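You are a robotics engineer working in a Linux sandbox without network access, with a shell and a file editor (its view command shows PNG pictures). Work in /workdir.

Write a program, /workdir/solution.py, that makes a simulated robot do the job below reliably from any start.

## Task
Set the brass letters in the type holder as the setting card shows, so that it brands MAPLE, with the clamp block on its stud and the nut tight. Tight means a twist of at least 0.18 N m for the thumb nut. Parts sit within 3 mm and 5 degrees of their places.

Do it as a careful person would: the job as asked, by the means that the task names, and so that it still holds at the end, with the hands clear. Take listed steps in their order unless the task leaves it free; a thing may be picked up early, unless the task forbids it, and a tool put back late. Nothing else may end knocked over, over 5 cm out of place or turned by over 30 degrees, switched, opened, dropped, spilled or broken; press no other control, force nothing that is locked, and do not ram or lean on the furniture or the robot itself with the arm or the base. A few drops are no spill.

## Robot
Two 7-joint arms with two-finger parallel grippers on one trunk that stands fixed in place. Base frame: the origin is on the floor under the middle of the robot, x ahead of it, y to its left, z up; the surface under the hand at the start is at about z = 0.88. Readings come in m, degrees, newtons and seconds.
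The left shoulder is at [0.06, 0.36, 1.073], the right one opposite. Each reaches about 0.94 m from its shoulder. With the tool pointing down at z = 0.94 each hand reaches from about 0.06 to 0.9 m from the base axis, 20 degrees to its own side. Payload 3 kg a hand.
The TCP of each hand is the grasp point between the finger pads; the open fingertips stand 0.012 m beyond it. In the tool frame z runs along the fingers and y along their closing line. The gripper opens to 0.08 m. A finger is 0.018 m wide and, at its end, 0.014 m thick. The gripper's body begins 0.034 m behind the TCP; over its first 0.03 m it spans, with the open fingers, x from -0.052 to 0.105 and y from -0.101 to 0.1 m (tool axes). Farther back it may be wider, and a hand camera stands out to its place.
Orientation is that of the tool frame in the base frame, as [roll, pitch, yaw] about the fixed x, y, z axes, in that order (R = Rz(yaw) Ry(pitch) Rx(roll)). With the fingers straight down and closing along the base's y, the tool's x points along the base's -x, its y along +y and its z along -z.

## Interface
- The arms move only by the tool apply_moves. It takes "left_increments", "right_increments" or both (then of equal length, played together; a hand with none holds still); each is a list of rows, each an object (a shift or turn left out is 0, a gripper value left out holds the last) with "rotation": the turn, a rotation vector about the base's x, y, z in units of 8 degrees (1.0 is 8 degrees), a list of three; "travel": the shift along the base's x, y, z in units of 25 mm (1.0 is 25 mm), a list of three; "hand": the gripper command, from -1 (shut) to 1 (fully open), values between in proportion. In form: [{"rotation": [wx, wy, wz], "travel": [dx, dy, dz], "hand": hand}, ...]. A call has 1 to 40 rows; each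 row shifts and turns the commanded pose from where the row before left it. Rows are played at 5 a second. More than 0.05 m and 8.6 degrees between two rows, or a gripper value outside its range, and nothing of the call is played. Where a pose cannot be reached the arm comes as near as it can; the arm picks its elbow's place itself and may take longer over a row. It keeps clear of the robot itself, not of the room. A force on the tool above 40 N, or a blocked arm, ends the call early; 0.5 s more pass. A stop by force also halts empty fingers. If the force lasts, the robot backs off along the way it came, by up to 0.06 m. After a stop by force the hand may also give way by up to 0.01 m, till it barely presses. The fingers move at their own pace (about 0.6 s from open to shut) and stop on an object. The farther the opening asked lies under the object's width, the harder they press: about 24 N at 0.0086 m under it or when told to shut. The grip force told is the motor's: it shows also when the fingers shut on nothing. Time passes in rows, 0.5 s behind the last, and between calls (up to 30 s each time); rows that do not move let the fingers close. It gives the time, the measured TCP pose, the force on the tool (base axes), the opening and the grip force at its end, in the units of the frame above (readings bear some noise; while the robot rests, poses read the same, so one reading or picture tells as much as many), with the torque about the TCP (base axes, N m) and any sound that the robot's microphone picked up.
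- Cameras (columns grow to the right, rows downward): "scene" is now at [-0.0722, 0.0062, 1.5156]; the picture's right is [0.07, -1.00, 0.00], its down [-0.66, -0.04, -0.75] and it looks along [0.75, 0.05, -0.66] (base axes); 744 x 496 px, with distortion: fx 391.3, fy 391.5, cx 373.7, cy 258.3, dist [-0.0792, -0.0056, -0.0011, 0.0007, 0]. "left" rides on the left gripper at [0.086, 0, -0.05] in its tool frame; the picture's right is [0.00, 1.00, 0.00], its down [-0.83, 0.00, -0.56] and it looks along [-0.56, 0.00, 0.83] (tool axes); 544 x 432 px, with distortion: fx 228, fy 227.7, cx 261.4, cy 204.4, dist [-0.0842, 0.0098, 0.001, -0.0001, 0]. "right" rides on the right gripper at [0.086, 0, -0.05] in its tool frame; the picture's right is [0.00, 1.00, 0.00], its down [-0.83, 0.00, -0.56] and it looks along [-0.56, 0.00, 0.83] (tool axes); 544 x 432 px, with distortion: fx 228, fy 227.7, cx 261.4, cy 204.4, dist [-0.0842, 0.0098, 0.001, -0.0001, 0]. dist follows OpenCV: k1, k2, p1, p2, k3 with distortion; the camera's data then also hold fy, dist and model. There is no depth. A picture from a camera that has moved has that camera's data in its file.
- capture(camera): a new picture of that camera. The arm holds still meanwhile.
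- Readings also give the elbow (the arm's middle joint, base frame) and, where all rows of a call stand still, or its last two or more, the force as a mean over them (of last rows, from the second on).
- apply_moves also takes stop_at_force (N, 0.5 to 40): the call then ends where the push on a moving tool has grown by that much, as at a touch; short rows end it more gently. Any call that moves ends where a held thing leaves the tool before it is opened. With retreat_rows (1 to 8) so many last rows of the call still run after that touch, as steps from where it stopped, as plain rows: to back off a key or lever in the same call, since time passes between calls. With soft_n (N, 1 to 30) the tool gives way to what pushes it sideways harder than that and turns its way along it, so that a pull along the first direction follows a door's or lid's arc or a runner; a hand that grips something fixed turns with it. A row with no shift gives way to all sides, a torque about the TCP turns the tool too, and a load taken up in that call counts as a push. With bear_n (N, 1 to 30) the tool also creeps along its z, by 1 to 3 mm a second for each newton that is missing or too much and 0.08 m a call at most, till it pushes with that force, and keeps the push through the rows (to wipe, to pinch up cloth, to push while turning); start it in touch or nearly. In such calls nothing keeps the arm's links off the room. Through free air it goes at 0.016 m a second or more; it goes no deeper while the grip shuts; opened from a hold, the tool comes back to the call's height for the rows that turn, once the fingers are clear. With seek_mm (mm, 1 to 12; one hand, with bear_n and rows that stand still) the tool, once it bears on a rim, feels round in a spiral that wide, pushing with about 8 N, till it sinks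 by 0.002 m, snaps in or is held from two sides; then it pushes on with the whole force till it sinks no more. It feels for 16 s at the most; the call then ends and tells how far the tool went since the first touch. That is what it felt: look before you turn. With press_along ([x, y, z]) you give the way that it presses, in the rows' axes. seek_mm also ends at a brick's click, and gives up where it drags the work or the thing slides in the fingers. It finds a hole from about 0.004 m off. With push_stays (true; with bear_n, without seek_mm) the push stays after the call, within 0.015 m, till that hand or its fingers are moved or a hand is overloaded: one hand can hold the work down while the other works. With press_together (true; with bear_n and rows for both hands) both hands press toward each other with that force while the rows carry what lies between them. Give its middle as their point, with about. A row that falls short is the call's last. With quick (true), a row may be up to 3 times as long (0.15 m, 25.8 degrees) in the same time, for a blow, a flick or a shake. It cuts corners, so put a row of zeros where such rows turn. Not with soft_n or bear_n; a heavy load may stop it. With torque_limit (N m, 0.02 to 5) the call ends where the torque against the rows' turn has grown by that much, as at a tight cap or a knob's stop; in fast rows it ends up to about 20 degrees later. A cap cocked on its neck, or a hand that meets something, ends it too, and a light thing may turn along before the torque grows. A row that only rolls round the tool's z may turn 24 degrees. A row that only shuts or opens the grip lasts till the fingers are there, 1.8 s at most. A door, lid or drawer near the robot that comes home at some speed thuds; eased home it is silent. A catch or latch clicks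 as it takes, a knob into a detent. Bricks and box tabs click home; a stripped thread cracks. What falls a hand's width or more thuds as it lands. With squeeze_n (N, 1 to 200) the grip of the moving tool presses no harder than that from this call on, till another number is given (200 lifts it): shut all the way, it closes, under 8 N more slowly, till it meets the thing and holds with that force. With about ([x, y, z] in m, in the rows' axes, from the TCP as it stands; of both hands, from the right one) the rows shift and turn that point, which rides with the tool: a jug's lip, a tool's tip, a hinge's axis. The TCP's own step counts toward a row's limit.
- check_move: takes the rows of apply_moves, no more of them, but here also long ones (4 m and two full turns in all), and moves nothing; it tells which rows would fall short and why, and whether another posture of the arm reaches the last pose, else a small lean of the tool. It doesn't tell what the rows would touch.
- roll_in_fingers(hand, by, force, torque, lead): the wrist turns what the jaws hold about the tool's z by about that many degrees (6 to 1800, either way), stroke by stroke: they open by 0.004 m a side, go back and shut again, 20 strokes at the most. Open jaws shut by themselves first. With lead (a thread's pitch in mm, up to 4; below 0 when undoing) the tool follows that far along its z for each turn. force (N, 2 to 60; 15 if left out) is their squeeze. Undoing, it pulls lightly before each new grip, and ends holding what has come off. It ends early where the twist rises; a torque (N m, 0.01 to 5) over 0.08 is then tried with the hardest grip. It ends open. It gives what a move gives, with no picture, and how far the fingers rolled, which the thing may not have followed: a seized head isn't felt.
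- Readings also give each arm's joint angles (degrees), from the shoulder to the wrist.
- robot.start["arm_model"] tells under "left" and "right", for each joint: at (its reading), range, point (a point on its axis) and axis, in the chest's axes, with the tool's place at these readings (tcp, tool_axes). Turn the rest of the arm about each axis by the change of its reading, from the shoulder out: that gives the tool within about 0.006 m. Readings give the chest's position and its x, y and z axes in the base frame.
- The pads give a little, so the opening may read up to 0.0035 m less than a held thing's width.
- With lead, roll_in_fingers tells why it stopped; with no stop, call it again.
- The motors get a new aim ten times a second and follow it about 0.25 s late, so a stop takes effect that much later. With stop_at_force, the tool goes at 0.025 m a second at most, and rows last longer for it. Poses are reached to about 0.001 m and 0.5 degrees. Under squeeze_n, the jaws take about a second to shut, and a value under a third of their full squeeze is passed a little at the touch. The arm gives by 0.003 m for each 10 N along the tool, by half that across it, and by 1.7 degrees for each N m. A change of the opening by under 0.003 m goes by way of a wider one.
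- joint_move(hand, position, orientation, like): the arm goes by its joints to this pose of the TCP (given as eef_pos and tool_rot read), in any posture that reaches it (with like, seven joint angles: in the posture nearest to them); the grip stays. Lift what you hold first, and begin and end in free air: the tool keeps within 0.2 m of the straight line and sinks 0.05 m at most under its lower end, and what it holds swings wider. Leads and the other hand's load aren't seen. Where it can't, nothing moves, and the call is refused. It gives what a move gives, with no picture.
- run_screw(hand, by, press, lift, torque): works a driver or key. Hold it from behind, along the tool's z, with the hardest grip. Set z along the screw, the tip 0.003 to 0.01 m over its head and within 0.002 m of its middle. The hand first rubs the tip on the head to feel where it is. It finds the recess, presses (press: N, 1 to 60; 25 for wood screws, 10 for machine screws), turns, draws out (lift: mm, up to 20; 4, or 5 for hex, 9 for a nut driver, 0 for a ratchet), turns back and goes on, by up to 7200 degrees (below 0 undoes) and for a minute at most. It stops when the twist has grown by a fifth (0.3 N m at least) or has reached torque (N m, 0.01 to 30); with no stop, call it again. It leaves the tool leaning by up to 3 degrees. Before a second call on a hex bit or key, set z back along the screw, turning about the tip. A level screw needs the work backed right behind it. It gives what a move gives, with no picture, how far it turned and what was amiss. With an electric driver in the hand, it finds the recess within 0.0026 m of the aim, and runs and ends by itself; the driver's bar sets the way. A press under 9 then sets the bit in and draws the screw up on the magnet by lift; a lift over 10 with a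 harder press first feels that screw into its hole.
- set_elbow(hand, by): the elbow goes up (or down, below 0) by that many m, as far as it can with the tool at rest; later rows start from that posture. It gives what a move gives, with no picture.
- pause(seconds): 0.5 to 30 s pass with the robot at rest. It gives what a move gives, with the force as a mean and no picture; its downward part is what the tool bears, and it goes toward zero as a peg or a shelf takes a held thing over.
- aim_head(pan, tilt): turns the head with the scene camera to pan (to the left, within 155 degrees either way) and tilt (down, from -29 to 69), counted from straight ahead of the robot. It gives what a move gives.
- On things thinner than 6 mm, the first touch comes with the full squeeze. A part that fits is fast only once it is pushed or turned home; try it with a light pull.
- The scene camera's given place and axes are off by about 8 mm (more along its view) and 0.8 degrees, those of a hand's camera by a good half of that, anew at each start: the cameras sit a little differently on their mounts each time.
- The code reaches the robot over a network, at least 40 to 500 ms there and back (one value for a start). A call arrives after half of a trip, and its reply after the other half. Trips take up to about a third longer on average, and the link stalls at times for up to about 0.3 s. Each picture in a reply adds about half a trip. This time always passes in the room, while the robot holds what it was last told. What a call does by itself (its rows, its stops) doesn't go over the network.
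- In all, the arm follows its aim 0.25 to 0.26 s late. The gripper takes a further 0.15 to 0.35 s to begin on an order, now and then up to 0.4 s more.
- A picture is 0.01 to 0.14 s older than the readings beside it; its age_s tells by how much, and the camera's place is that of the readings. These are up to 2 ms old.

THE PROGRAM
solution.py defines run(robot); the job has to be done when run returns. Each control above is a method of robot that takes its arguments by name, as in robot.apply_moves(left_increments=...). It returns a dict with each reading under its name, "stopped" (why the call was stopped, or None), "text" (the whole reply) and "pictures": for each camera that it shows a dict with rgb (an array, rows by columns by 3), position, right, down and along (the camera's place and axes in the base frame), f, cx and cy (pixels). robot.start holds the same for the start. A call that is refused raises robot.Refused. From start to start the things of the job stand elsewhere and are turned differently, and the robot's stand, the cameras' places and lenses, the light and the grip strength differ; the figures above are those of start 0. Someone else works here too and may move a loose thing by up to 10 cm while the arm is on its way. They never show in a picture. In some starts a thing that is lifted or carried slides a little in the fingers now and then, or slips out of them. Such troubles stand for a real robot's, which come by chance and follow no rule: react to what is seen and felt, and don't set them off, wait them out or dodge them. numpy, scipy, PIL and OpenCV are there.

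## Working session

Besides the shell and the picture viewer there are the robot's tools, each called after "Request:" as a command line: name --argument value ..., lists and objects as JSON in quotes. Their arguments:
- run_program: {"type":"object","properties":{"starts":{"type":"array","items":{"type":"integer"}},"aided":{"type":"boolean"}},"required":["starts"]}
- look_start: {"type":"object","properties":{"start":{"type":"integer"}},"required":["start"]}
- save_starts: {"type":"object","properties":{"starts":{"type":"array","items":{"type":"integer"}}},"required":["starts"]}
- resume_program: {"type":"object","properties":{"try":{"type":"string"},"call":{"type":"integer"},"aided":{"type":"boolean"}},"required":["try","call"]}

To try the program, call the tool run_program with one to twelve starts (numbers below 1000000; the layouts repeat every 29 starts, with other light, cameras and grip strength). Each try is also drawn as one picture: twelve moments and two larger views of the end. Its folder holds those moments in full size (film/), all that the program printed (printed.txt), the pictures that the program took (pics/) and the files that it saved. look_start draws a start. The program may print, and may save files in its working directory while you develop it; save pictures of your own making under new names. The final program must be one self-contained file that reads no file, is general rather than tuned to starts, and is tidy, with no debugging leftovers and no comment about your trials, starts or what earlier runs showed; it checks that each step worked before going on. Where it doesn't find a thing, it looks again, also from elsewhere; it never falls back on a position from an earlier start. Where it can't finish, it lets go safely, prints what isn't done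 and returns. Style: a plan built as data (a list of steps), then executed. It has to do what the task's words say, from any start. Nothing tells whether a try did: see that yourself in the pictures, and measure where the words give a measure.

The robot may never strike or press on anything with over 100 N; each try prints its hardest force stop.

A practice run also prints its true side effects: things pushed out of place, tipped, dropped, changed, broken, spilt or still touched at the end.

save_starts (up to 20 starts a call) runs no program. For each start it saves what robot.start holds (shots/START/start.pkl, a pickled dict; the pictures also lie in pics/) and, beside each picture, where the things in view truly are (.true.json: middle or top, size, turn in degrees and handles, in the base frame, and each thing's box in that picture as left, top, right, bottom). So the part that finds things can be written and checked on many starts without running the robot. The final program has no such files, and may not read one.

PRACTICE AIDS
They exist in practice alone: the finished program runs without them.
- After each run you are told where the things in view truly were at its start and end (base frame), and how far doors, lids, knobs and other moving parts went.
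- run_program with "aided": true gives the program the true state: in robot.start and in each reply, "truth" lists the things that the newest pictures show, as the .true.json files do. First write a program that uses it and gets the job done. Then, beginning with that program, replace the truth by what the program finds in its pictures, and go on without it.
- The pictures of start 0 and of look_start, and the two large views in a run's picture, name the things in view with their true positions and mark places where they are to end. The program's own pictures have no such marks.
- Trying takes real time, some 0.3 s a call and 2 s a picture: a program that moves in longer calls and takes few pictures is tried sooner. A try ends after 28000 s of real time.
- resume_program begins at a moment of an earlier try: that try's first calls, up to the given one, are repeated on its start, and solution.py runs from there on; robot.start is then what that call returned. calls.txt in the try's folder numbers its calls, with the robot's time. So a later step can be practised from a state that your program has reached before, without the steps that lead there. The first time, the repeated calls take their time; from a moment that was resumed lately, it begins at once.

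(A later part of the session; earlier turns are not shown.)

Request:
run_program --starts '[20,21,22,23,24,25,26,27,28]'

```text
start 20: the program ran to its end; ended at 1583 s after 804 calls; force stops 0; side effects: none; picture: runs/033_start20/film.png
truly, at the start (base frame, m): letter e type middle [0.567, 0.123, 0.893], turned 176.0 degrees; letter l type middle [0.441, 0.101, 0.893], turned -23.0 degrees; letter p type middle [0.68, -0.014, 0.891], turned 76.0 degrees; letter a type middle [0.628, 0.113, 0.901], turned 143.0 degrees; letter m type middle [0.662, 0.221, 0.897], turned -151.0 degrees; clamp block middle [0.459, -0.061, 0.886], turned 149.0 degrees; thumb nut middle [0.547, -0.06, 0.887], turned -123.0 degrees; setting card middle [0.511, 0.324, 0.922], turned -112.0 degrees; pasteboard care card middle [0.705, -0.2, 0.88], turned -86.0 degrees; vice jaw middle [0.44, -0.2, 0.95], slid to 0.0 (shut 0.0, open 0.08); bench scale tare button middle [0.734, -0.055, 0.899], slid to -0.0 (shut 0.0, open 0.002); rubber stamp middle [0.83, -0.15, 0.919], turned -90.0 degrees; letter h type middle [0.623, 0.174, 0.901], turned -90.0 degrees; ink pad middle [0.824, -0.265, 0.887], turned -90.0 degrees; bare ash butter board middle [0.765, 0.345, 0.886], turned 0.0 degrees; letter s type middle [0.63, 0.03, 0.901], turned -86.0 degrees
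truly, at the end (base frame, m): letter e type middle [0.506, 0.186, 0.915], turned -90.0 degrees; letter l type middle [0.506, 0.17, 0.915], turned -90.0 degrees; letter p type middle [0.506, 0.154, 0.915], turned -90.0 degrees; letter a type middle [0.506, 0.136, 0.915], turned -90.0 degrees; letter m type middle [0.506, 0.114, 0.915], turned -90.0 degrees; clamp block middle [0.506, 0.077, 0.908], turned -90.0 degrees; thumb nut middle [0.506, 0.068, 0.921], turned -83.0 degrees; setting card middle [0.511, 0.324, 0.922], turned -112.0 degrees
truly, parts that move: vice jaw slides from 0 (shut) to 80 (open) mm: 0 at the start, 0 to 0 on the way, 0 at the end; bench scale tare button slides from 0 (shut) to 2 (open) mm: -0 at the start, -0 to -0 on the way, -0 at the end; dial turns from 0 (shut) to 355 (open) degrees: 0 at the start, 0 to 0 on the way, 0 at the end; vice screw bar turns from 0 (shut) to 200 (open) degrees: 0 at the start, 0 to 0 on the way, 0 at the end; ink pad lid turns from 0 (shut) to 180 (open) degrees: 180 at the start, 180 to 180 on the way, 180 at the end; abrasives drawer slides from 0 (shut) to 330 (open) mm: 0 at the start, 0 to 0 on the way, 0 at the end; wax drawer slides from 0 (shut) to 330 (open) mm: 0 at the start, 0 to 0 on the way, 0 at the end
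Hitch: the E is not where it was.
Hitch: the fingers did not get hold of the clamp.
Hitch: the clamp is not where it was.
Hitch: the fingers did not get hold of the clamp.
Hitch: the clamp is not where it was.
Hitch: the fingers did not get hold of the clamp.
Done.

start 21: the program ran to its end; ended at 1007 s after 557 calls; force stops 0; side effects: none; picture: runs/033_start21/film.png
truly, at the start (base frame, m): letter e type middle [0.665, -0.127, 0.893], turned -152.0 degrees; letter l type middle [0.528, -0.086, 0.893], turned 88.0 degrees; letter p type middle [0.458, 0.136, 0.893], turned -57.0 degrees; letter a type middle [0.65, -0.176, 0.893], turned -31.0 degrees; letter m type middle [0.618, -0.024, 0.901], turned -85.0 degrees; clamp block middle [0.484, -0.138, 0.886], turned -51.0 degrees; thumb nut middle [0.66, -0.005, 0.887], turned -86.0 degrees; setting card middle [0.489, 0.253, 0.922], turned -94.0 degrees; letter h type middle [0.603, 0.076, 0.901], turned -93.0 degrees; bare ash butter board middle [0.765, 0.245, 0.886], turned 0.0 degrees; vice jaw middle [0.44, -0.3, 0.95], slid to 0.0 (shut 0.0, open 0.08); pasteboard care card middle [0.705, -0.3, 0.88], turned -86.0 degrees; bench scale tare button middle [0.734, -0.155, 0.899], slid to -0.0 (shut 0.0, open 0.002); type holder middle [0.505, 0.02, 0.903], turned -90.0 degrees; rubber stamp middle [0.83, -0.25, 0.919], turned -90.0 degrees; letter s type middle [0.602, -0.068, 0.901], turned -89.0 degrees
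truly, at the end (base frame, m): letter e type middle [0.506, 0.085, 0.915], turned -91.0 degrees; letter l type middle [0.505, 0.069, 0.915], turned -91.0 degrees; letter p type middle [0.505, 0.053, 0.915], turned -91.0 degrees; letter a type middle [0.505, 0.035, 0.915], turned -91.0 degrees; letter m type middle [0.504, 0.013, 0.915], turned -91.0 degrees; clamp block middle [0.504, -0.024, 0.908], turned -91.0 degrees; thumb nut middle [0.504, -0.033, 0.921], turned -155.0 degrees; vice screw bar middle [0.365, -0.3, 0.926], turned to 0.0 degrees (shut 0.0, open 200.0); vice jaw middle [0.44, -0.3, 0.95], slid to 0.0 (shut 0.0, open 0.08)
truly, parts that move: vice jaw slides from 0 (shut) to 80 (open) mm: 0 at the start, 0 to 0 on the way, 0 at the end; bench scale tare button slides from 0 (shut) to 2 (open) mm: -0 at the start, -0 to -0 on the way, -0 at the end; vice screw bar turns from 0 (shut) to 200 (open) degrees: 0 at the start, 0 to 0 on the way, 0 at the end; wax drawer slides from 0 (shut) to 330 (open) mm: 0 at the start, 0 to 0 on the way, 0 at the end; abrasives drawer slides from 0 (shut) to 330 (open) mm: 0 at the start, 0 to 0 on the way, 0 at the end
Hitch: the clamp is not where it was.
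Done.

start 22: the program ran to its end; ended at 1080 s after 491 calls; force stops 0; side effects: none; picture: runs/033_start22/film.png
truly, at the start (base frame, m): letter e type middle [0.611, 0.001, 0.893], turned -75.0 degrees; letter l type middle [0.594, 0.242, 0.893], turned 151.0 degrees; letter p type middle [0.647, 0.075, 0.901], turned 4.0 degrees; letter a type middle [0.595, -0.069, 0.893], turned 72.0 degrees; letter m type middle [0.687, -0.05, 0.901], turned 55.0 degrees; clamp block middle [0.522, -0.068, 0.886], turned 143.0 degrees; thumb nut middle [0.563, -0.008, 0.887], turned -175.0 degrees; vice jaw middle [0.49, -0.2, 0.95], slid to 0.0 (shut 0.0, open 0.08); vice screw bar middle [0.415, -0.2, 0.926], turned to 0.0 degrees (shut 0.0, open 200.0); setting card middle [0.602, 0.369, 0.922], turned -65.0 degrees; letter h type middle [0.67, 0.181, 0.901], turned -92.0 degrees; bare ash butter board middle [0.815, 0.345, 0.886], turned 0.0 degrees; type holder middle [0.555, 0.12, 0.903], turned -90.0 degrees; letter s type middle [0.67, 0.037, 0.901], turned -88.0 degrees; type board middle [0.67, 0.085, 0.884], turned -90.0 degrees; pasteboard care card middle [0.755, -0.2, 0.88], turned -86.0 degrees
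truly, at the end (base frame, m): letter e type middle [0.555, 0.185, 0.915], turned -90.0 degrees; letter l type middle [0.555, 0.17, 0.915], turned -90.0 degrees; letter p type middle [0.556, 0.154, 0.915], turned -90.0 degrees; letter a type middle [0.556, 0.135, 0.915], turned -90.0 degrees; letter m type middle [0.556, 0.114, 0.915], turned -90.0 degrees; clamp block middle [0.557, 0.077, 0.908], turned -90.0 degrees; thumb nut middle [0.556, 0.067, 0.921], turned -110.0 degrees
truly, parts that move: vice jaw slides from 0 (shut) to 80 (open) mm: 0 at the start, 0 to 0 on the way, 0 at the end; vice screw bar turns from 0 (shut) to 200 (open) degrees: 0 at the start, 0 to 0 on the way, 0 at the end; bench scale tare button slides from 0 (shut) to 2 (open) mm: -0 at the start, -0 to -0 on the way, -0 at the end; wax drawer slides from 0 (shut) to 330 (open) mm: 0 at the start, 0 to 0 on the way, 0 at the end; abrasives drawer slides from 0 (shut) to 330 (open) mm: 0 at the start, 0 to 0 on the way, 0 at the end
Hitch: the P has left the fingers.
Hitch: the nut is not where it was.
Done.

start 23: the program ran to its end; ended at 1143 s after 559 calls; force stops 0; side effects: none; picture: runs/033_start23/film.png
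truly, at the start (base frame, m): letter e type middle [0.627, -0.087, 0.893], turned -47.0 degrees; letter l type middle [0.673, -0.055, 0.901], turned -16.0 degrees; letter p type middle [0.606, 0.136, 0.893], turned 161.0 degrees; letter a type middle [0.64, 0.082, 0.893], turned -115.0 degrees; letter m type middle [0.52, -0.106, 0.893], turned -16.0 degrees; clamp block middle [0.525, -0.165, 0.886], turned -127.0 degrees; thumb nut middle [0.627, -0.16, 0.887], turned -82.0 degrees; setting card middle [0.651, 0.272, 0.922], turned -104.0 degrees; letter h type middle [0.697, 0.042, 0.901], turned -92.0 degrees; vice jaw middle [0.49, -0.3, 0.95], slid to 0.0 (shut 0.0, open 0.08); bare ash butter board middle [0.815, 0.245, 0.886], turned 0.0 degrees; type holder middle [0.555, 0.02, 0.903], turned -90.0 degrees; vice screw bar middle [0.415, -0.3, 0.926], turned to 0.0 degrees (shut 0.0, open 200.0); finished stirring paddle middle [0.88, 0.129, 0.886], turned 0.0 degrees; type board middle [0.696, -0.054, 0.884], turned -90.0 degrees; finished pan turner middle [0.88, 0.059, 0.886], turned -1.0 degrees
truly, at the end (base frame, m): letter e type middle [0.553, 0.095, 0.915], turned -89.0 degrees; letter l type middle [0.554, 0.08, 0.915], turned -89.0 degrees; letter p type middle [0.554, 0.064, 0.915], turned -89.0 degrees; letter a type middle [0.555, 0.045, 0.915], turned -89.0 degrees; letter m type middle [0.555, 0.024, 0.915], turned -89.0 degrees; clamp block middle [0.556, -0.012, 0.908], turned -89.0 degrees; thumb nut middle [0.555, -0.023, 0.921], turned -71.0 degrees; vice screw bar middle [0.415, -0.3, 0.926], turned to 0.0 degrees (shut 0.0, open 200.0); vice jaw middle [0.49, -0.3, 0.95], slid to 0.0 (shut 0.0, open 0.08)
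truly, parts that move: vice jaw slides from 0 (shut) to 80 (open) mm: 0 at the start, 0 to 0 on the way, 0 at the end; vice screw bar turns from 0 (shut) to 200 (open) degrees: 0 at the start, 0 to 0 on the way, 0 at the end; bench scale tare button slides from 0 (shut) to 2 (open) mm: -0 at the start, -0 to -0 on the way, -0 at the end; wax drawer slides from 0 (shut) to 330 (open) mm: 0 at the start, 0 to 0 on the way, 0 at the end; abrasives drawer slides from 0 (shut) to 330 (open) mm: 0 at the start, 0 to 0 on the way, 0 at the end
Hitch: the E does not go in.
Hitch: the A has left the fingers.
Hitch: the A has left the fingers.
Done.

start 24: the program ran to its end; ended at 1261 s after 632 calls; force stops 0; side effects: none; picture: runs/033_start24/film.png
truly, at the start (base frame, m): letter e type middle [0.522, -0.012, 0.893], turned 94.0 degrees; letter l type middle [0.619, -0.104, 0.893], turned -77.0 degrees; letter p type middle [0.584, -0.196, 0.901], turned 154.0 degrees; letter a type middle [0.571, -0.074, 0.901], turned -98.0 degrees; letter m type middle [0.386, -0.123, 0.893], turned 10.0 degrees; clamp block middle [0.463, -0.219, 0.886], turned -4.0 degrees; thumb nut middle [0.463, -0.151, 0.887], turned -1.0 degrees; letter h type middle [0.57, 0.031, 0.901], turned -92.0 degrees; setting card middle [0.512, 0.216, 0.922], turned -97.0 degrees; vice jaw middle [0.39, -0.35, 0.95], slid to 0.0 (shut 0.0, open 0.08); type holder middle [0.455, -0.03, 0.903], turned -90.0 degrees; type board middle [0.57, -0.065, 0.884], turned -90.0 degrees; letter s type middle [0.57, -0.113, 0.901], turned -88.0 degrees; bare ash butter board middle [0.715, 0.195, 0.886], turned 0.0 degrees; pasteboard care card middle [0.655, -0.35, 0.88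], turned -86.0 degrees; bench scale tare button middle [0.684, -0.205, 0.899], slid to -0.0 (shut 0.0, open 0.002)
truly, at the end (base frame, m): letter e type middle [0.455, 0.035, 0.915], turned -91.0 degrees; letter l type middle [0.455, 0.02, 0.915], turned -91.0 degrees; letter p type middle [0.455, 0.004, 0.915], turned -91.0 degrees; letter a type middle [0.454, -0.015, 0.915], turned -91.0 degrees; letter m type middle [0.454, -0.036, 0.915], turned -91.0 degrees; clamp block middle [0.454, -0.073, 0.908], turned -91.0 degrees; thumb nut middle [0.453, -0.083, 0.921], turned -14.0 degrees; vice jaw middle [0.39, -0.35, 0.95], slid to 0.0 (shut 0.0, open 0.08); vice screw bar middle [0.315, -0.35, 0.926], turned to 0.0 degrees (shut 0.0, open 200.0)
truly, parts that move: vice jaw slides from 0 (shut) to 80 (open) mm: 0 at the start, 0 to 0 on the way, 0 at the end; bench scale tare button slides from 0 (shut) to 2 (open) mm: -0 at the start, -0 to -0 on the way, -0 at the end; vice screw bar turns from 0 (shut) to 200 (open) degrees: 0 at the start, 0 to 0 on the way, 0 at the end; wax drawer slides from 0 (shut) to 330 (open) mm: 0 at the start, 0 to 0 on the way, 0 at the end; abrasives drawer slides from 0 (shut) to 330 (open) mm: 0 at the start, 0 to 0 on the way, 0 at the end; dial turns from 0 (shut) to 355 (open) degrees: 0 at the start, 0 to 0 on the way, 0 at the end; ink pad lid turns from 0 (shut) to 180 (open) degrees: 180 at the start, 180 to 180 on the way, 180 at the end
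Hitch: the clamp is not where it was.
Hitch: the clamp is not where it was.
Hitch: the clamp is not where it was.
Hitch: the clamp is not where it was.
Done.

start 25: the program ran to its end; ended at 1159 s after 585 calls; force stops 0; side effects: none; picture: runs/033_start25/film.png
truly, at the start (base frame, m): letter e type middle [0.697, 0.235, 0.901], turned -19.0 degrees; letter l type middle [0.539, -0.052, 0.893], turned -126.0 degrees; letter p type middle [0.669, 0.114, 0.893], turned -79.0 degrees; letter a type middle [0.628, -0.072, 0.893], turned 47.0 degrees; letter m type middle [0.768, 0.221, 0.893], turned 21.0 degrees; clamp block middle [0.571, 0.003, 0.886], turned -9.0 degrees; thumb nut middle [0.537, 0.1, 0.887], turned -91.0 degrees; vice jaw middle [0.54, -0.2, 0.95], slid to 0.0 (shut 0.0, open 0.08); vice screw bar middle [0.465, -0.2, 0.926], turned to 0.0 degrees (shut 0.0, open 200.0); setting card middle [0.68, 0.374, 0.922], turned -76.0 degrees; type holder middle [0.605, 0.12, 0.903], turned -90.0 degrees; letter s type middle [0.72, 0.037, 0.901], turned -88.0 degrees; letter h type middle [0.72, 0.181, 0.901], turned -92.0 degrees; type board middle [0.72, 0.085, 0.884], turned -90.0 degrees; bench scale tare button middle [0.834, -0.055, 0.899], slid to -0.0 (shut 0.0, open 0.002); pasteboard care card middle [0.805, -0.2, 0.88], turned -86.0 degrees
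truly, at the end (base frame, m): letter e type middle [0.605, 0.184, 0.915], turned -91.0 degrees; letter l type middle [0.605, 0.169, 0.915], turned -91.0 degrees; letter p type middle [0.605, 0.153, 0.915], turned -91.0 degrees; letter a type middle [0.605, 0.134, 0.915], turned -90.0 degrees; letter m type middle [0.604, 0.113, 0.915], turned -90.0 degrees; clamp block middle [0.604, 0.077, 0.908], turned -90.0 degrees; thumb nut middle [0.604, 0.066, 0.921], turned -156.0 degrees
truly, parts that move: vice jaw slides from 0 (shut) to 80 (open) mm: 0 at the start, 0 to 0 on the way, 0 at the end; vice screw bar turns from 0 (shut) to 200 (open) degrees: 0 at the start, 0 to 0 on the way, 0 at the end; bench scale tare button slides from 0 (shut) to 2 (open) mm: -0 at the start, -0 to -0 on the way, -0 at the end; wax drawer slides from 0 (shut) to 330 (open) mm: 0 at the start, 0 to 0 on the way, 0 at the end; abrasives drawer slides from 0 (shut) to 330 (open) mm: 0 at the start, 0 to 0 on the way, 0 at the end
Hitch: the E has left the fingers.
Hitch: the M has left the fingers.
Hitch: the left arm stopped: stopped in row 1 (left hand): the held thing left the tool; the commanded pose is now the measured one.
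Hitch: the clamp has left the fingers.
Done.

start 26: the program ran to its end; ended at 869 s after 422 calls; force stops 0; side effects: none; picture: runs/033_start26/film.png
truly, at the start (base frame, m): letter e type middle [0.709, 0.028, 0.893], turned 34.0 degrees; letter l type middle [0.687, -0.066, 0.901], turned 106.0 degrees; letter p type middle [0.655, 0.087, 0.901], turned -170.0 degrees; letter a type middle [0.594, -0.148, 0.893], turned -9.0 degrees; letter m type middle [0.719, -0.108, 0.893], turned -92.0 degrees; clamp block middle [0.589, -0.206, 0.886], turned 4.0 degrees; thumb nut middle [0.515, -0.16, 0.887], turned -39.0 degrees; vice jaw middle [0.489, -0.35, 0.95], slid to 0.0 (shut 0.0, open 0.08); setting card middle [0.614, 0.215, 0.922], turned -109.0 degrees; vice screw bar middle [0.415, -0.35, 0.926], turned to 0.0 degrees (shut 0.0, open 200.0); letter h type middle [0.67, 0.031, 0.901], turned -92.0 degrees; bare ash butter board middle [0.815, 0.195, 0.886], turned 0.0 degrees; type holder middle [0.555, -0.03, 0.903], turned -90.0 degrees; letter s type middle [0.67, -0.113, 0.901], turned -88.0 degrees; type board middle [0.67, -0.065, 0.884], turned -90.0 degrees; pasteboard care card middle [0.755, -0.35, 0.88], turned -86.0 degrees
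truly, at the end (base frame, m): letter e type middle [0.555, 0.035, 0.915], turned -91.0 degrees; letter l type middle [0.555, 0.02, 0.915], turned -91.0 degrees; letter p type middle [0.555, 0.004, 0.915], turned -91.0 degrees; letter a type middle [0.555, -0.015, 0.915], turned -91.0 degrees; letter m type middle [0.555, -0.036, 0.915], turned -91.0 degrees; clamp block middle [0.554, -0.073, 0.908], turned -91.0 degrees; thumb nut middle [0.554, -0.083, 0.921], turned 25.0 degrees; vice screw bar middle [0.415, -0.35, 0.926], turned to 0.0 degrees (shut 0.0, open 200.0); vice jaw middle [0.489, -0.35, 0.95], slid to 0.0 (shut 0.0, open 0.08)
truly, parts that move: vice jaw slides from 0 (shut) to 80 (open) mm: 0 at the start, 0 to 0 on the way, 0 at the end; vice screw bar turns from 0 (shut) to 200 (open) degrees: 0 at the start, 0 to 0 on the way, 0 at the end; bench scale tare button slides from 0 (shut) to 2 (open) mm: -0 at the start, -0 to -0 on the way, -0 at the end; wax drawer slides from 0 (shut) to 330 (open) mm: 0 at the start, 0 to 0 on the way, 0 at the end; abrasives drawer slides from 0 (shut) to 330 (open) mm: 0 at the start, 0 to 0 on the way, 0 at the end
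Done.

start 27: the program ran to its end; ended at 994 s after 511 calls; force stops 0; side effects: none; picture: runs/033_start27/film.png
truly, at the start (base frame, m): letter e type middle [0.571, 0.176, 0.893], turned 178.0 degrees; letter l type middle [0.576, 0.0, 0.893], turned 149.0 degrees; letter p type middle [0.5, 0.229, 0.893], turned 104.0 degrees; letter a type middle [0.494, -0.118, 0.893], turned -29.0 degrees; letter m type middle [0.588, 0.094, 0.896], turned 67.0 degrees; clamp block middle [0.566, -0.059, 0.886], turned 65.0 degrees; thumb nut middle [0.437, 0.032, 0.887], turned 35.0 degrees; vice jaw middle [0.44, -0.25, 0.95], slid to 0.0 (shut 0.0, open 0.08); setting card middle [0.598, 0.317, 0.922], turned -86.0 degrees; letter s type middle [0.632, -0.015, 0.901], turned -87.0 degrees; type holder middle [0.505, 0.07, 0.903], turned -90.0 degrees; vice screw bar middle [0.365, -0.25, 0.926], turned to 0.0 degrees (shut 0.0, open 200.0); type board middle [0.632, 0.033, 0.884], turned -89.0 degrees; letter h type middle [0.631, 0.129, 0.901], turned -91.0 degrees; bench scale tare button middle [0.734, -0.105, 0.899], slid to -0.0 (shut 0.0, open 0.002); bare ash butter board middle [0.765, 0.295, 0.886], turned 0.0 degrees
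truly, at the end (base frame, m): letter e type middle [0.505, 0.136, 0.915], turned -90.0 degrees; letter l type middle [0.505, 0.12, 0.915], turned -90.0 degrees; letter p type middle [0.505, 0.104, 0.915], turned -90.0 degrees; letter a type middle [0.505, 0.086, 0.915], turned -90.0 degrees; letter m type middle [0.506, 0.064, 0.915], turned -90.0 degrees; clamp block middle [0.506, 0.028, 0.908], turned -90.0 degrees; thumb nut middle [0.506, 0.018, 0.921], turned -20.0 degrees; vice screw bar middle [0.365, -0.25, 0.926], turned to 0.0 degrees (shut 0.0, open 200.0); vice jaw middle [0.44, -0.25, 0.95], slid to 0.0 (shut 0.0, open 0.08)
truly, parts that move: vice jaw slides from 0 (shut) to 80 (open) mm: 0 at the start, 0 to 0 on the way, 0 at the end; vice screw bar turns from 0 (shut) to 200 (open) degrees: 0 at the start, 0 to 0 on the way, 0 at the end; bench scale tare button slides from 0 (shut) to 2 (open) mm: -0 at the start, -0 to -0 on the way, -0 at the end; wax drawer slides from 0 (shut) to 330 (open) mm: 0 at the start, 0 to 0 on the way, 0 at the end; abrasives drawer slides from 0 (shut) to 330 (open) mm: 0 at the start, 0 to 0 on the way, 0 at the end
Hitch: the M is not where it was.
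Done.

start 28: the program ran to its end; ended at 770 s after 417 calls; force stops 0; side effects: none; picture: runs/033_start28/film.png
truly, at the start (base frame, m): letter e type middle [0.565, -0.004, 0.893], turned -177.0 degrees; letter l type middle [0.662, -0.079, 0.893], turned 162.0 degrees; letter p type middle [0.62, 0.129, 0.901], turned -87.0 degrees; letter a type middle [0.502, 0.148, 0.893], turned 132.0 degrees; letter m type middle [0.564, 0.133, 0.893], turned 14.0 degrees; clamp block middle [0.501, -0.149, 0.886], turned -91.0 degrees; thumb nut middle [0.56, -0.136, 0.887], turned 111.0 degrees; vice jaw middle [0.44, -0.3, 0.95], slid to 0.0 (shut 0.0, open 0.08); setting card middle [0.601, 0.252, 0.922], turned -93.0 degrees; pasteboard care card middle [0.705, -0.3, 0.88], turned -86.0 degrees; bench scale tare button middle [0.734, -0.155, 0.899], slid to -0.0 (shut 0.0, open 0.002); vice screw bar middle [0.365, -0.3, 0.926], turned to 0.0 degrees (shut 0.0, open 200.0); letter h type middle [0.62, 0.081, 0.901], turned -92.0 degrees; letter s type middle [0.62, -0.063, 0.901], turned -88.0 degrees; type holder middle [0.505, 0.02, 0.903], turned -90.0 degrees; rubber stamp middle [0.83, -0.25, 0.919], turned -90.0 degrees
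truly, at the end (base frame, m): letter e type middle [0.505, 0.085, 0.915], turned -90.0 degrees; letter l type middle [0.506, 0.069, 0.915], turned -90.0 degrees; letter p type middle [0.506, 0.053, 0.915], turned -90.0 degrees; letter a type middle [0.506, 0.035, 0.915], turned -90.0 degrees; letter m type middle [0.506, 0.013, 0.915], turned -90.0 degrees; clamp block middle [0.506, -0.024, 0.908], turned -90.0 degrees; thumb nut middle [0.506, -0.033, 0.921], turned 74.0 degrees; vice screw bar middle [0.365, -0.3, 0.926], turned to 0.0 degrees (shut 0.0, open 200.0); vice jaw middle [0.44, -0.3, 0.95], slid to 0.0 (shut 0.0, open 0.08)
truly, parts that move: vice jaw slides from 0 (shut) to 80 (open) mm: 0 at the start, 0 to 0 on the way, 0 at the end; bench scale tare button slides from 0 (shut) to 2 (open) mm: -0 at the start, -0 to -0 on the way, -0 at the end; vice screw bar turns from 0 (shut) to 200 (open) degrees: 0 at the start, 0 to 0 on the way, 0 at the end; wax drawer slides from 0 (shut) to 330 (open) mm: 0 at the start, 0 to 0 on the way, 0 at the end; abrasives drawer slides from 0 (shut) to 330 (open) mm: 0 at the start, 0 to 0 on the way, 0 at the end
Done.
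```

```bash
cd /workdir; ls runs/033_start24 | head; ls runs/033_start24/pics | head -4; ls runs/033_start24/pics | wc -l; head -c 700 runs/033_start24/calls.txt; echo; grep -n torque_limit runs/033_start24/calls.txt | tail -3 | cut -c1-400; cat runs/033_start24/printed.txt | head
```

```text
calls.txt
film
film.png
pics
printed.txt
solution.py
000_left.json
000_left.png
000_right.json
000_right.png
150
1 1.3 s apply_moves
2 6.1 s apply_moves
3 7.4 s apply_moves
4 11.1 s apply_moves
5 11.3 s capture
6 12.7 s check_move
7 18.2 s apply_moves
8 18.4 s capture
9 18.7 s check_move
10 20.8 s apply_moves
11 21.2 s capture
12 21.5 s check_move
13 22.8 s apply_moves
14 24.9 s apply_moves
15 25.1 s capture
16 25.4 s check_move
17 30.0 s apply_moves
18 30.3 s capture
19 34.2 s apply_moves
20 39.9 s apply_moves
21 40.1 s check_move
22 45.2 s apply_moves
23 45.4 s capture
24 45.7 s check_move
25 48.0 s apply_moves
26 48.1 s capture
27 48.5 s check_move
28 49.8 s apply_moves
29 52.0 s apply_moves
30 52.2 s capture
31 52.5 s check_move
32 57.2 s apply_moves
33 57.4 s capture
34 63.5 s check_move
35 64.9 s
Hitch: the clamp is not where it was.
Hitch: the clamp is not where it was.
Hitch: the clamp is not where it was.
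Hitch: the clamp is not where it was.
Done.
```

```bash
cd /workdir; ls; ls src dev; wc -l solution.py; diff solution.py /tmp/final_v1.py && echo same
```

```text
crop.py
dev
mk.sh
mont.py
pics
runs
shots
solution.py
src
start0
summ.py
tile.py
tr.sh
v
dev:
ba.py
base.py
base2.py
data.py
ex1.py
ex2.py
ex3.py
ex4.py
ex5.py
ex6.py
geo.py
load.py
m1.py
m2.py
m3.py
rec.py
views.py
wrap.py

src:
a_head.py
b_view.py
c_find.py
d_bench.py
e_hand.py
f_grasp.py
g_job.py
1964 solution.py
same
```

```bash
cd /workdir; sed -n 1,420p solution.py
```

```text
"""Set the brass letters in the type holder to brand MAPLE, clamp them and tighten the thumb nut.

Lengths are in metres and angles in degrees.  Every thing has its own frame, with the origin in
the middle of its foot.  The holder's x runs from the closed end of its channel to the stud.
"""
from collections import Counter
from contextlib import suppress
from dataclasses import dataclass, replace
from functools import cached_property, lru_cache, partial
from itertools import accumulate, chain, combinations, dropwhile, product

import cv2
import numpy as np
from scipy.optimize import least_squares, minimize
from scipy.spatial.transform import Rotation

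# ---------------------------------------------------------------- the things

WORD = "MAPLE"
ROW = WORD[::-1]                    # a brand prints mirrored: the last letter goes in first
TABLE = 0.88

WIDTH = dict(A=.020, E=.016, H=.019, L=.015, M=.023, P=.017, S=.018)
DEPTH, BODY, RELIEF = .022, .025, .002
STROKES = dict(                     # the mirrored faces, as polylines in a box from -1 to 1
    A=[[(-1, -1), (0, 1), (1, -1)], [(-.65, -.3), (.65, -.3)]],
    E=[[(-1, 1), (1, 1), (1, -1), (-1, -1)], [(1, 0), (-.65, 0)]],
    H=[[(-1, 1), (-1, -1)], [(1, 1), (1, -1)], [(-1, 0), (1, 0)]],
    L=[[(1, 1), (1, -1), (-1, -1)]],
    M=[[(-1, -1), (-1, 1), (0, -.3), (1, 1), (1, -1)]],
    P=[[(1, -1), (1, 1), (-.4, 1), (-1, .65), (-1, .2), (-.4, -.1), (1, -.1)]],
    S=[[(-1, .7), (-.5, 1), (.5, 1), (1, .7), (1, .3), (-1, -.3), (-1, -.7), (-.5, -1), (.5, -1),
        (1, -.7)]])

BASE, FLOOR, RAIL = .012, .022, .034            # heights of the holder's parts
WALL, STUD, STUD_TOP = -.0725, .0535, .046      # the channel's closed end and the stud
CLAMP_HOLE = .0095                              # along the clamp block's x
COLLAR = (.009, .004)                           # the radius and the height of the collar under the nut
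SIZE = dict(holder=(.170, .072, BASE), board=(.330, .050, .008), card=(.150, .087, .002),
            vice=(.170, .130, .022), scale=(.170, .220, .020),
            clamp=(.047, .022, .012), nut=(.026, .026, .014),
            **{letter: (width, DEPTH, BODY) for letter, width in WIDTH.items()})
HOME = dict({letter: WALL + sum(map(WIDTH.get, ROW[:index])) + WIDTH[letter] / 2
             for index, letter in enumerate(ROW)}, clamp=STUD - CLAMP_HOLE, nut=STUD)      # along the holder's x
CHANNEL = (-.080, .080, -.019, .019, BASE, RAIL)
SOLIDS = dict(                                  # boxes (x0, x1, y0, y1, z0, z1) beside the main one
    holder=[(-.080, .080, -.019, -.0115, BASE, RAIL), (-.080, .080, .0115, .019, BASE, RAIL),
            (-.080, WALL, -.019, .019, BASE, RAIL), (-.080, .080, -.019, .019, BASE, FLOOR),
            (STUD - .0025, STUD + .0025, -.0025, .0025, FLOOR, STUD_TOP)],
    card=[(-.076, .076, y, .040, 0, y + .062) for y in (-.046, -.032, -.018, -.004, .010, .024)],
    vice=[(-.042, .040, -.125, .068, 0, .080), (-.079, .076, -.105, -.022, .05, .127),
          (-.100, .100, -.145, -.120, .03, .060)])


class Mishap(Exception):
    """Something went otherwise than meant; the step is tried again from a new look."""


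class Unreached(Mishap):
    """An arm fell short of a pose."""


def heading(angle):
    return np.array([np.cos(np.radians(angle)), np.sin(np.radians(angle)), 0.])


def bearing(vector):
    return np.degrees(np.arctan2(vector[1], vector[0]))


def wrap(angle, period=360):
    return (angle + period / 2) % period - period / 2


def span(a, b):
    """The distance between two points, seen from above."""
    return float(np.hypot(a[0] - b[0], a[1] - b[1]))


def unit(vectors):
    return vectors / np.linalg.norm(vectors, axis=-1, keepdims=True)


def up(height):
    return np.array([0., 0., height])


def corners(box):
    return np.array(list(product(box[0:2], box[2:4], box[4:6])), float)


@dataclass(eq=False)
class Thing:
    """A thing on the bench.  A letter whose face is not turned up is named "block"; the box round
    a part that has fallen awry is named "stray"."""
    name: str
    foot: np.ndarray
    yaw: float
    size: tuple = None
    score: float = 0.
    sight: float = 1.               # how far and how much aslant it was seen: small is good
    face: bool = False              # a block's side at its x is the one to be turned up

    def __post_init__(self):
        self.size = SIZE[self.name] if self.size is None else self.size

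    @property
    def axes(self):
        c, s, _ = heading(self.yaw)
        return np.array([[c, -s, 0], [s, c, 0], [0, 0, 1]])

    @property
    def middle(self):
        return self.to_base(up(self.size[2] / 2))

    def to_base(self, points):
        return np.asarray(points, float) @ self.axes.T + self.foot

    def to_own(self, points):
        return (np.asarray(points, float) - self.foot) @ self.axes

    def shifted(self, dx, dy, dyaw=0.):
        return replace(self, foot=self.to_base([dx, dy, 0]), yaw=self.yaw + dyaw)

    def body(self):
        """The corners of the main body, in its own frame."""
        x, y, z = self.size
        if self.name == "nut":
            return np.array([heading(a) * x / 2 + up(h) for a in range(0, 360, 20) for h in (0, z)])
        return corners((-x / 2, x / 2, -y / 2, y / 2, 0, z))

    def solids(self):
        """Convex parts, as corners in the base frame, that together hold the whole thing."""
        parts = [self.body()] + [corners(box) for box in SOLIDS.get(self.name, [])]
        if self.name in WIDTH:
            parts[0] = parts[0] * [1, 1, 1 + RELIEF / BODY]
        if self.face:
            parts[0][parts[0][:, 0] > 0, 0] += RELIEF
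        return [self.to_base(part) for part in parts]


def solids_of(things):
    return [solid for thing in things for solid in thing.solids()]


# ---------------------------------------------------------------- pictures

def ramp(values, low, high):
    return np.clip((values - low) / (high - low), 0, 1).astype(np.float32)


def read(image, pixels):
    """An image's values at a table of pixels; NaN outside it."""
    return cv2.remap(image, np.float32(pixels), None, cv2.INTER_LINEAR, borderValue=np.nan)


def white(logs):
    """The colour of the bench top, which is most of what is bright and pale among some pixels.
    Colours are logarithms, and their hues the steps from blue to green and from red to blue."""
    def hue(colour):
        return colour[..., [1, 2]] - colour[..., [2, 0]]

    usual = np.array([.09, -.1])
    for slack in ((.22, .4), .15):
        pale = logs[(abs(hue(logs) - usual) < slack).all(1)]
        pale = pale if len(pale) > 100 else logs
        colour = np.median(pale[pale[:, 1] >= np.median(pale[:, 1])], 0)
        usual = hue(colour)
    return colour


class View:
    """A picture with its camera.  `hidden` are convex parts of the robot that stand in it."""

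    def __init__(self, picture, hidden=()):
        self.rgb = np.asarray(picture["rgb"], np.uint8)
        self.origin = np.array(picture["position"], float)
        axes = np.array([picture["right"], picture["down"], picture["along"]], float).T
        self.axes = Rotation.from_matrix(axes).as_matrix()
        self.focal = np.array([picture["f"], picture.get("fy", picture["f"])], float)
        self.centre = np.array([picture["cx"], picture["cy"]], float)
        self.dist = np.array(picture.get("dist", np.zeros(5)), float)
        self.hand = self.mask(hidden, 5)

    def correct(self, error):
        self.origin = self.origin + self.axes @ error[:3]
        self.axes = self.axes @ Rotation.from_rotvec(error[3:]).as_matrix()

    def project(self, points):
        """The pixels of points; far outside the picture for those that the lens does not cover."""
        local = (np.asarray(points, float) - self.origin) @ self.axes
        depth = np.maximum(local[..., 2], np.hypot(local[..., 0], local[..., 1]) / 4)
        x, y = local[..., 0] / depth, local[..., 1] / depth
        k1, k2, p1, p2, k3 = self.dist
        r = np.minimum(x * x + y * y, 3.)
        gain = 1 + r * (k1 + r * (k2 + r * k3))
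        bent = np.stack([x * gain + 2 * p1 * x * y + p2 * (r + 2 * x * x),
                         y * gain + 2 * p2 * x * y + p1 * (r + 2 * y * y)], -1)
        return bent * self.focal + self.centre

    def rays(self, pixels):
        """The directions of pixels, in the camera's own axes."""
        bent = (np.asarray(pixels, float) - self.centre) / self.focal
        flat = cv2.undistortPointsIter(bent.reshape(-1, 1, 2), np.eye(3), self.dist, None, None,
                                       (3, 40, 1e-9)).reshape(-1, 2)
        return np.c_[flat, np.ones(len(flat))]

    def sample(self, image, points):
        return read(image, self.project(points))

    def through(self, point, z):
        """Where the line of sight through a point meets the level z."""
        line = point - self.origin
        return self.origin + line * (z - self.origin[2]) / line[2]

    def sight(self, point):
        """The camera's distance from a point, counted larger where it looks at it aslant."""
        line = self.origin - point
        return float(line @ line / max(line[2], 1e-3))

    def outline(self, solid):
        """The outline of a convex solid in the picture, its edges bent by the lens."""
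        flat = (solid - self.origin) @ self.axes
        flat = flat[:, :2] / np.maximum(flat[:, 2:], 1e-3)
        ring = solid[cv2.convexHull(flat.astype(np.float32), returnPoints=False)[:, 0]]
        shares = np.arange(8)[:, None] / 8
        edges = ring[:, None] + (np.roll(ring, -1, 0) - ring)[:, None] * shares
        return self.project(edges.reshape(-1, 3))

    def mask(self, solids, grow=0):
        """The pixels that the solids cover."""
        image = np.zeros(self.rgb.shape[:2], np.uint8)
        for solid in solids:
            cv2.fillPoly(image, [np.int32(self.outline(solid) * 16)], 1, shift=4)
        return cv2.dilate(image, disc(grow)) > 0

    @cached_property
    def cues(self):
        """How much each pixel looks like each material, taking the bench top as white."""
        logs = np.log(cv2.GaussianBlur(self.rgb.astype(np.float32), (0, 0), .6) + 8)
        red, green, blue = np.moveaxis(logs - white(logs[:int(.6 * len(logs)):3, ::3].reshape(-1, 3)), -1, 0)
        yellow, cold = green - blue, blue - red
        dim, brass = ramp(green, -.35, -.65), ramp(yellow, .06, .26)
        grey = ramp(cold, .04, .16) * ramp(cold, .6, .45)
        light, rich = np.exp((red + green) / 2), ramp(yellow, .2, .4)
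        cues = dict(light=light, brass=brass, rich=rich, ink=ramp(light, .45, .3) * (1 - rich),
                    iron=grey * dim, steel=grey * (1 - dim), blue=ramp(cold, .4, .7),
                    dull=ramp(green, -.15, -.4) * ramp(yellow, .35, .15) * ramp(cold, .6, .45),
                    wood=dim * (1 - brass) * ramp(red - green, .03, .08),
                    bare=ramp(abs(yellow), .15, .09) * ramp(abs(cold), .2, .12))
        return {name: np.where(self.hand, np.nan, cue).astype(np.float32) for name, cue in cues.items()}

    def slopes(self, blur):
        """How the brightness and the hue change along the rows and down the columns, per pixel."""
        logs = np.log(self.rgb.astype(np.float32) + 8)
        both = cv2.GaussianBlur(np.dstack([logs[..., :2].mean(2), logs[..., 1] - logs[..., 2]]), (0, 0), blur)
        return np.where(self.hand[..., None], np.float32(np.nan), np.dstack(np.gradient(both, axis=(1, 0))))

    def cue(self, name, without=()):
        """A cue, blanked (NaN) where the hand or the given solids stand in the picture."""
        return np.where(self.mask(without, 2), np.float32(np.nan), self.cues[name])

    def shows(self, thing):
        return bool(np.isfinite(self.sample(self.cues["light"], thing.solids()[0][None])).all())


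@lru_cache(None)
def disc(radius):
    return cv2.getStructuringElement(cv2.MORPH_ELLIPSE, (2 * radius + 1, 2 * radius + 1))


def lattice(centre, yaw, half_x, half_y, step):
    """Level points around a centre: columns run along the yaw, rows across it."""
    x = np.arange(-round(half_x / step), round(half_x / step) + 1) * step
    y = np.arange(-round(half_y / step), round(half_y / step) + 1) * step
    return centre + x[None, :, None] * heading(yaw) + y[:, None, None] * heading(yaw + 90)


# ---------------------------------------------------------------- finding things in pictures

CUE = dict(holder="brass", base="iron", board="wood", card="brass", vice="blue", scale="steel", clamp="steel",
           nut="iron", block="brass", **dict.fromkeys(WIDTH, "brass"))
LETTER_SURE, PART_SURE, BLOCK_SURE, STRAY_SURE = .75, .45, .58, .68    # least scores of a fit that is believed
CARD_FRAME = np.array([(x, y, z) for x in (-.07, .07) for y, z in ((-.037, .011), (-.014, .034))])


def coloured(thing):
    """The corners of that convex part of a thing which has the colour of its cue."""
    body = thing.body()
    if thing.name in ("clamp", "nut"):
        body = body[body[:, 2] > 0]
    special = dict(holder=corners(CHANNEL), card=CARD_FRAME, vice=body * [1, 1, .55])
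    return special.get(thing.name, body)


def contrast(thing, views, images, reach):
    """The step of the cue across a thing's outline, at points all round it; NaN where hidden."""
    solid, steps = thing.to_base(coloured(thing)), []
    for view, image in zip(views, images):
        ring = view.outline(solid)
        ring = np.vstack([ring, ring[:1]])
        way = np.r_[0, np.cumsum(np.hypot(*np.diff(ring, axis=0).T))]
        even = np.linspace(0, way[-1], 120 if thing.size[0] < .1 else 360, endpoint=False)
        ring = np.c_[np.interp(even, way, ring[:, 0]), np.interp(even, way, ring[:, 1])]
        along = np.roll(ring, -1, 0) - np.roll(ring, 1, 0)
        outward = along[:, ::-1] * [1, -1] / (np.hypot(*along.T)[:, None] + 1e-9)
        offsets = np.array([-1, -.6, -.25, .25, .6, 1]) * reach
        values = read(image, ring[:, None] + outward[:, None] * offsets[:, None])
        steps.append(values[:, :3].mean(1) - values[:, 3:].mean(1))
    return np.concatenate(steps)


def climb(score, steps):
    """The changes, of about the size of the steps, that make a score greatest."""
    count = len(steps)
    best = minimize(lambda x: -score(x * steps), np.zeros(count), method="Nelder-Mead", options=dict(
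        initial_simplex=np.vstack([np.zeros(count), np.eye(count)]) - 1 / (count + 1),
        xatol=.02, fatol=1e-3, maxfev=90 * count))
    return best.x * steps


def fit_outline(thing, views, without=(), reaches=(6, 2), vary=Thing.shifted, steps=None):
    """Move a thing till its outline lies on the edges of its colour, from coarse to fine."""
    images = [view.cue(CUE[thing.name], without) for view in views]
    steps = np.array(steps or (.0006, .0006, .07 / thing.size[0]))
    for reach in reaches:
        def score(change):
            return np.nansum(contrast(vary(thing, *change), views, images, reach)) / 120
        thing = vary(thing, *climb(lambda c: score(c) - 2e-4 * np.sum((c / steps) ** 2), steps * reach))
    seen = contrast(thing, views, images, 3)
    return replace(thing, score=float(np.nansum(seen) / max(np.isfinite(seen).sum(), .35 * len(seen))),
                   sight=min(view.sight(thing.middle) for view in views))


def mosaic(views, images, points):
    """The mean of the images at points, over the views that show them; NaN where none does."""
    values = np.array([view.sample(image, points) for view, image in zip(views, images)])
    count = np.isfinite(values).sum(0)
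    return np.where(count, np.nansum(values, 0) / np.maximum(count, 1), np.nan).astype(np.float32)


def patches(name, views, centre, radius, count, without=(), yaws=None):
    """Rough poses at which the pictures hold a patch of that thing's colour, size and shape."""
    part = coloured(Thing(name, np.zeros(3), 0))
    middle, extent = (part.min(0) + part.max(0)) / 2, np.ptp(part, axis=0)[:2]
    step = .004 if extent[0] > .1 else .002
    inner = tuple(int(e / step) | 1 for e in extent)
    outer = tuple(n + 6 for n in inner)
    share = np.prod(inner) / np.prod(outer)
    images = [view.cue(CUE[name], without) for view in views]
    found = []
    for yaw in yaws or range(0, 180, dict(nut=180, clamp=15).get(name, 5)):
        points = lattice(np.r_[centre[:2], TABLE + middle[2]], yaw, radius, radius, step)
        level = np.nan_to_num(mosaic(views, images, points), nan=.15)
        level = cv2.morphologyEx(level, cv2.MORPH_CLOSE, disc(4 if name == "card" else 2))
        inside = cv2.blur(level, inner)
        score = inside - (cv2.blur(level, outer) - share * inside) / (1 - share)
        peaks = (score == cv2.dilate(score, disc(5))) & (score > .25)
        found += [Thing(name, np.r_[point[:2], TABLE], yaw, score=float(value))
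                  for point, value in zip(points[peaks], score[peaks]) if span(point, centre) < radius]
    best = []
    for thing in sorted(found, key=lambda t: -t.score):
        if len(best) < count and all(span(thing.foot, b.foot) > extent[0] / 2 for b in best):
            best.append(thing)
    return best


def facing(thing):
    """A thing that looks the same both ways round, turned so that its y leads away from the robot."""
    return thing if thing.axes[:, 1] @ thing.foot > 0 else replace(thing, yaw=wrap(thing.yaw + 180))


def darkness(thing, views, rows):
    """How dark grey the pictures show the darkest of some rows of points of a thing."""
    values = mosaic(views, [view.cues["iron"] for view in views], thing.to_base(rows))
    return float(np.nan_to_num(values).mean(1).max())


def find_holder(views, centre, radius):
    """The brass channel with the dark base along its sides, or None."""
    ledges = [[(x, y, BASE) for x in np.linspace(-.07, .07, 15)] for y in (-.028, .028)]
    fits = [fit_outline(facing(rough), views) for rough in patches("holder", views, centre, radius, 6)]
    fits = [replace(fit, score=min(fit.score, darkness(fit, views, ledges))) for fit in fits]
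    return max((fit for fit in fits if fit.score > .4), key=lambda t: t.score, default=None)


def stud_ahead(holder, views):
    """The holder turned so that its x points to the end of the channel where the stud stands."""
    def stud(h):
        head = lattice(h.to_base([STUD, 0, STUD_TOP - .003]), h.yaw, .002, .002, .001)
        return 1 - np.nan_to_num(mosaic(views, [v.cues["brass"] for v in views], head), nan=1).mean()
    return max((holder, replace(holder, yaw=wrap(holder.yaw + 180))), key=stud)


def find_fixture(name, views, holder):
    """The board, the card, the vice or the scale, which stand near the holder and roughly square to it; or None."""
    printed_nut = [[(x, -.0255, .0225) for x in np.linspace(.041, .053, 5)]]
    fits, yaws = [], [holder.yaw + turn for turn in range(-40, 41, 5)]
    for rough in patches(name, views, holder.foot, .42, 6 if name == "card" else 2, holder.solids(), yaws):
        rough = rough.shifted(0, -coloured(rough)[:, 1].mean())
        fit = fit_outline(rough, views, holder.solids(), (12, 6, 3))
        if fit.score > .15 and (name != "card" or darkness(fit, views, printed_nut) > .3):
            fits.append(fit)
    return max(fits, key=lambda t: t.score, default=None)


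@lru_cache(None)
def glyph(letter, step):
    """A letter's face as the pictures show it: 1 on the brass, 0 on the strokes."""
    fine = 1e-4
    half = np.array([round((size / 2 - .001) / step) for size in (WIDTH[letter], DEPTH)])
    scale = round(step / fine)
    image = np.full((2 * half[::-1] + 1) * scale, 255, np.uint8)
    for stroke in STROKES[letter]:
        line = np.array(stroke) * [WIDTH[letter] / 2 - .0035, .0075] / fine + (half + .5) * scale - .5
        cv2.polylines(image, [np.int32(np.round(line))], False, 0, 27)
    image = cv2.GaussianBlur(np.float32(image) / 255, (0, 0), 5)
    return cv2.resize(image, tuple(2 * half + 1), interpolation=cv2.INTER_AREA)
```

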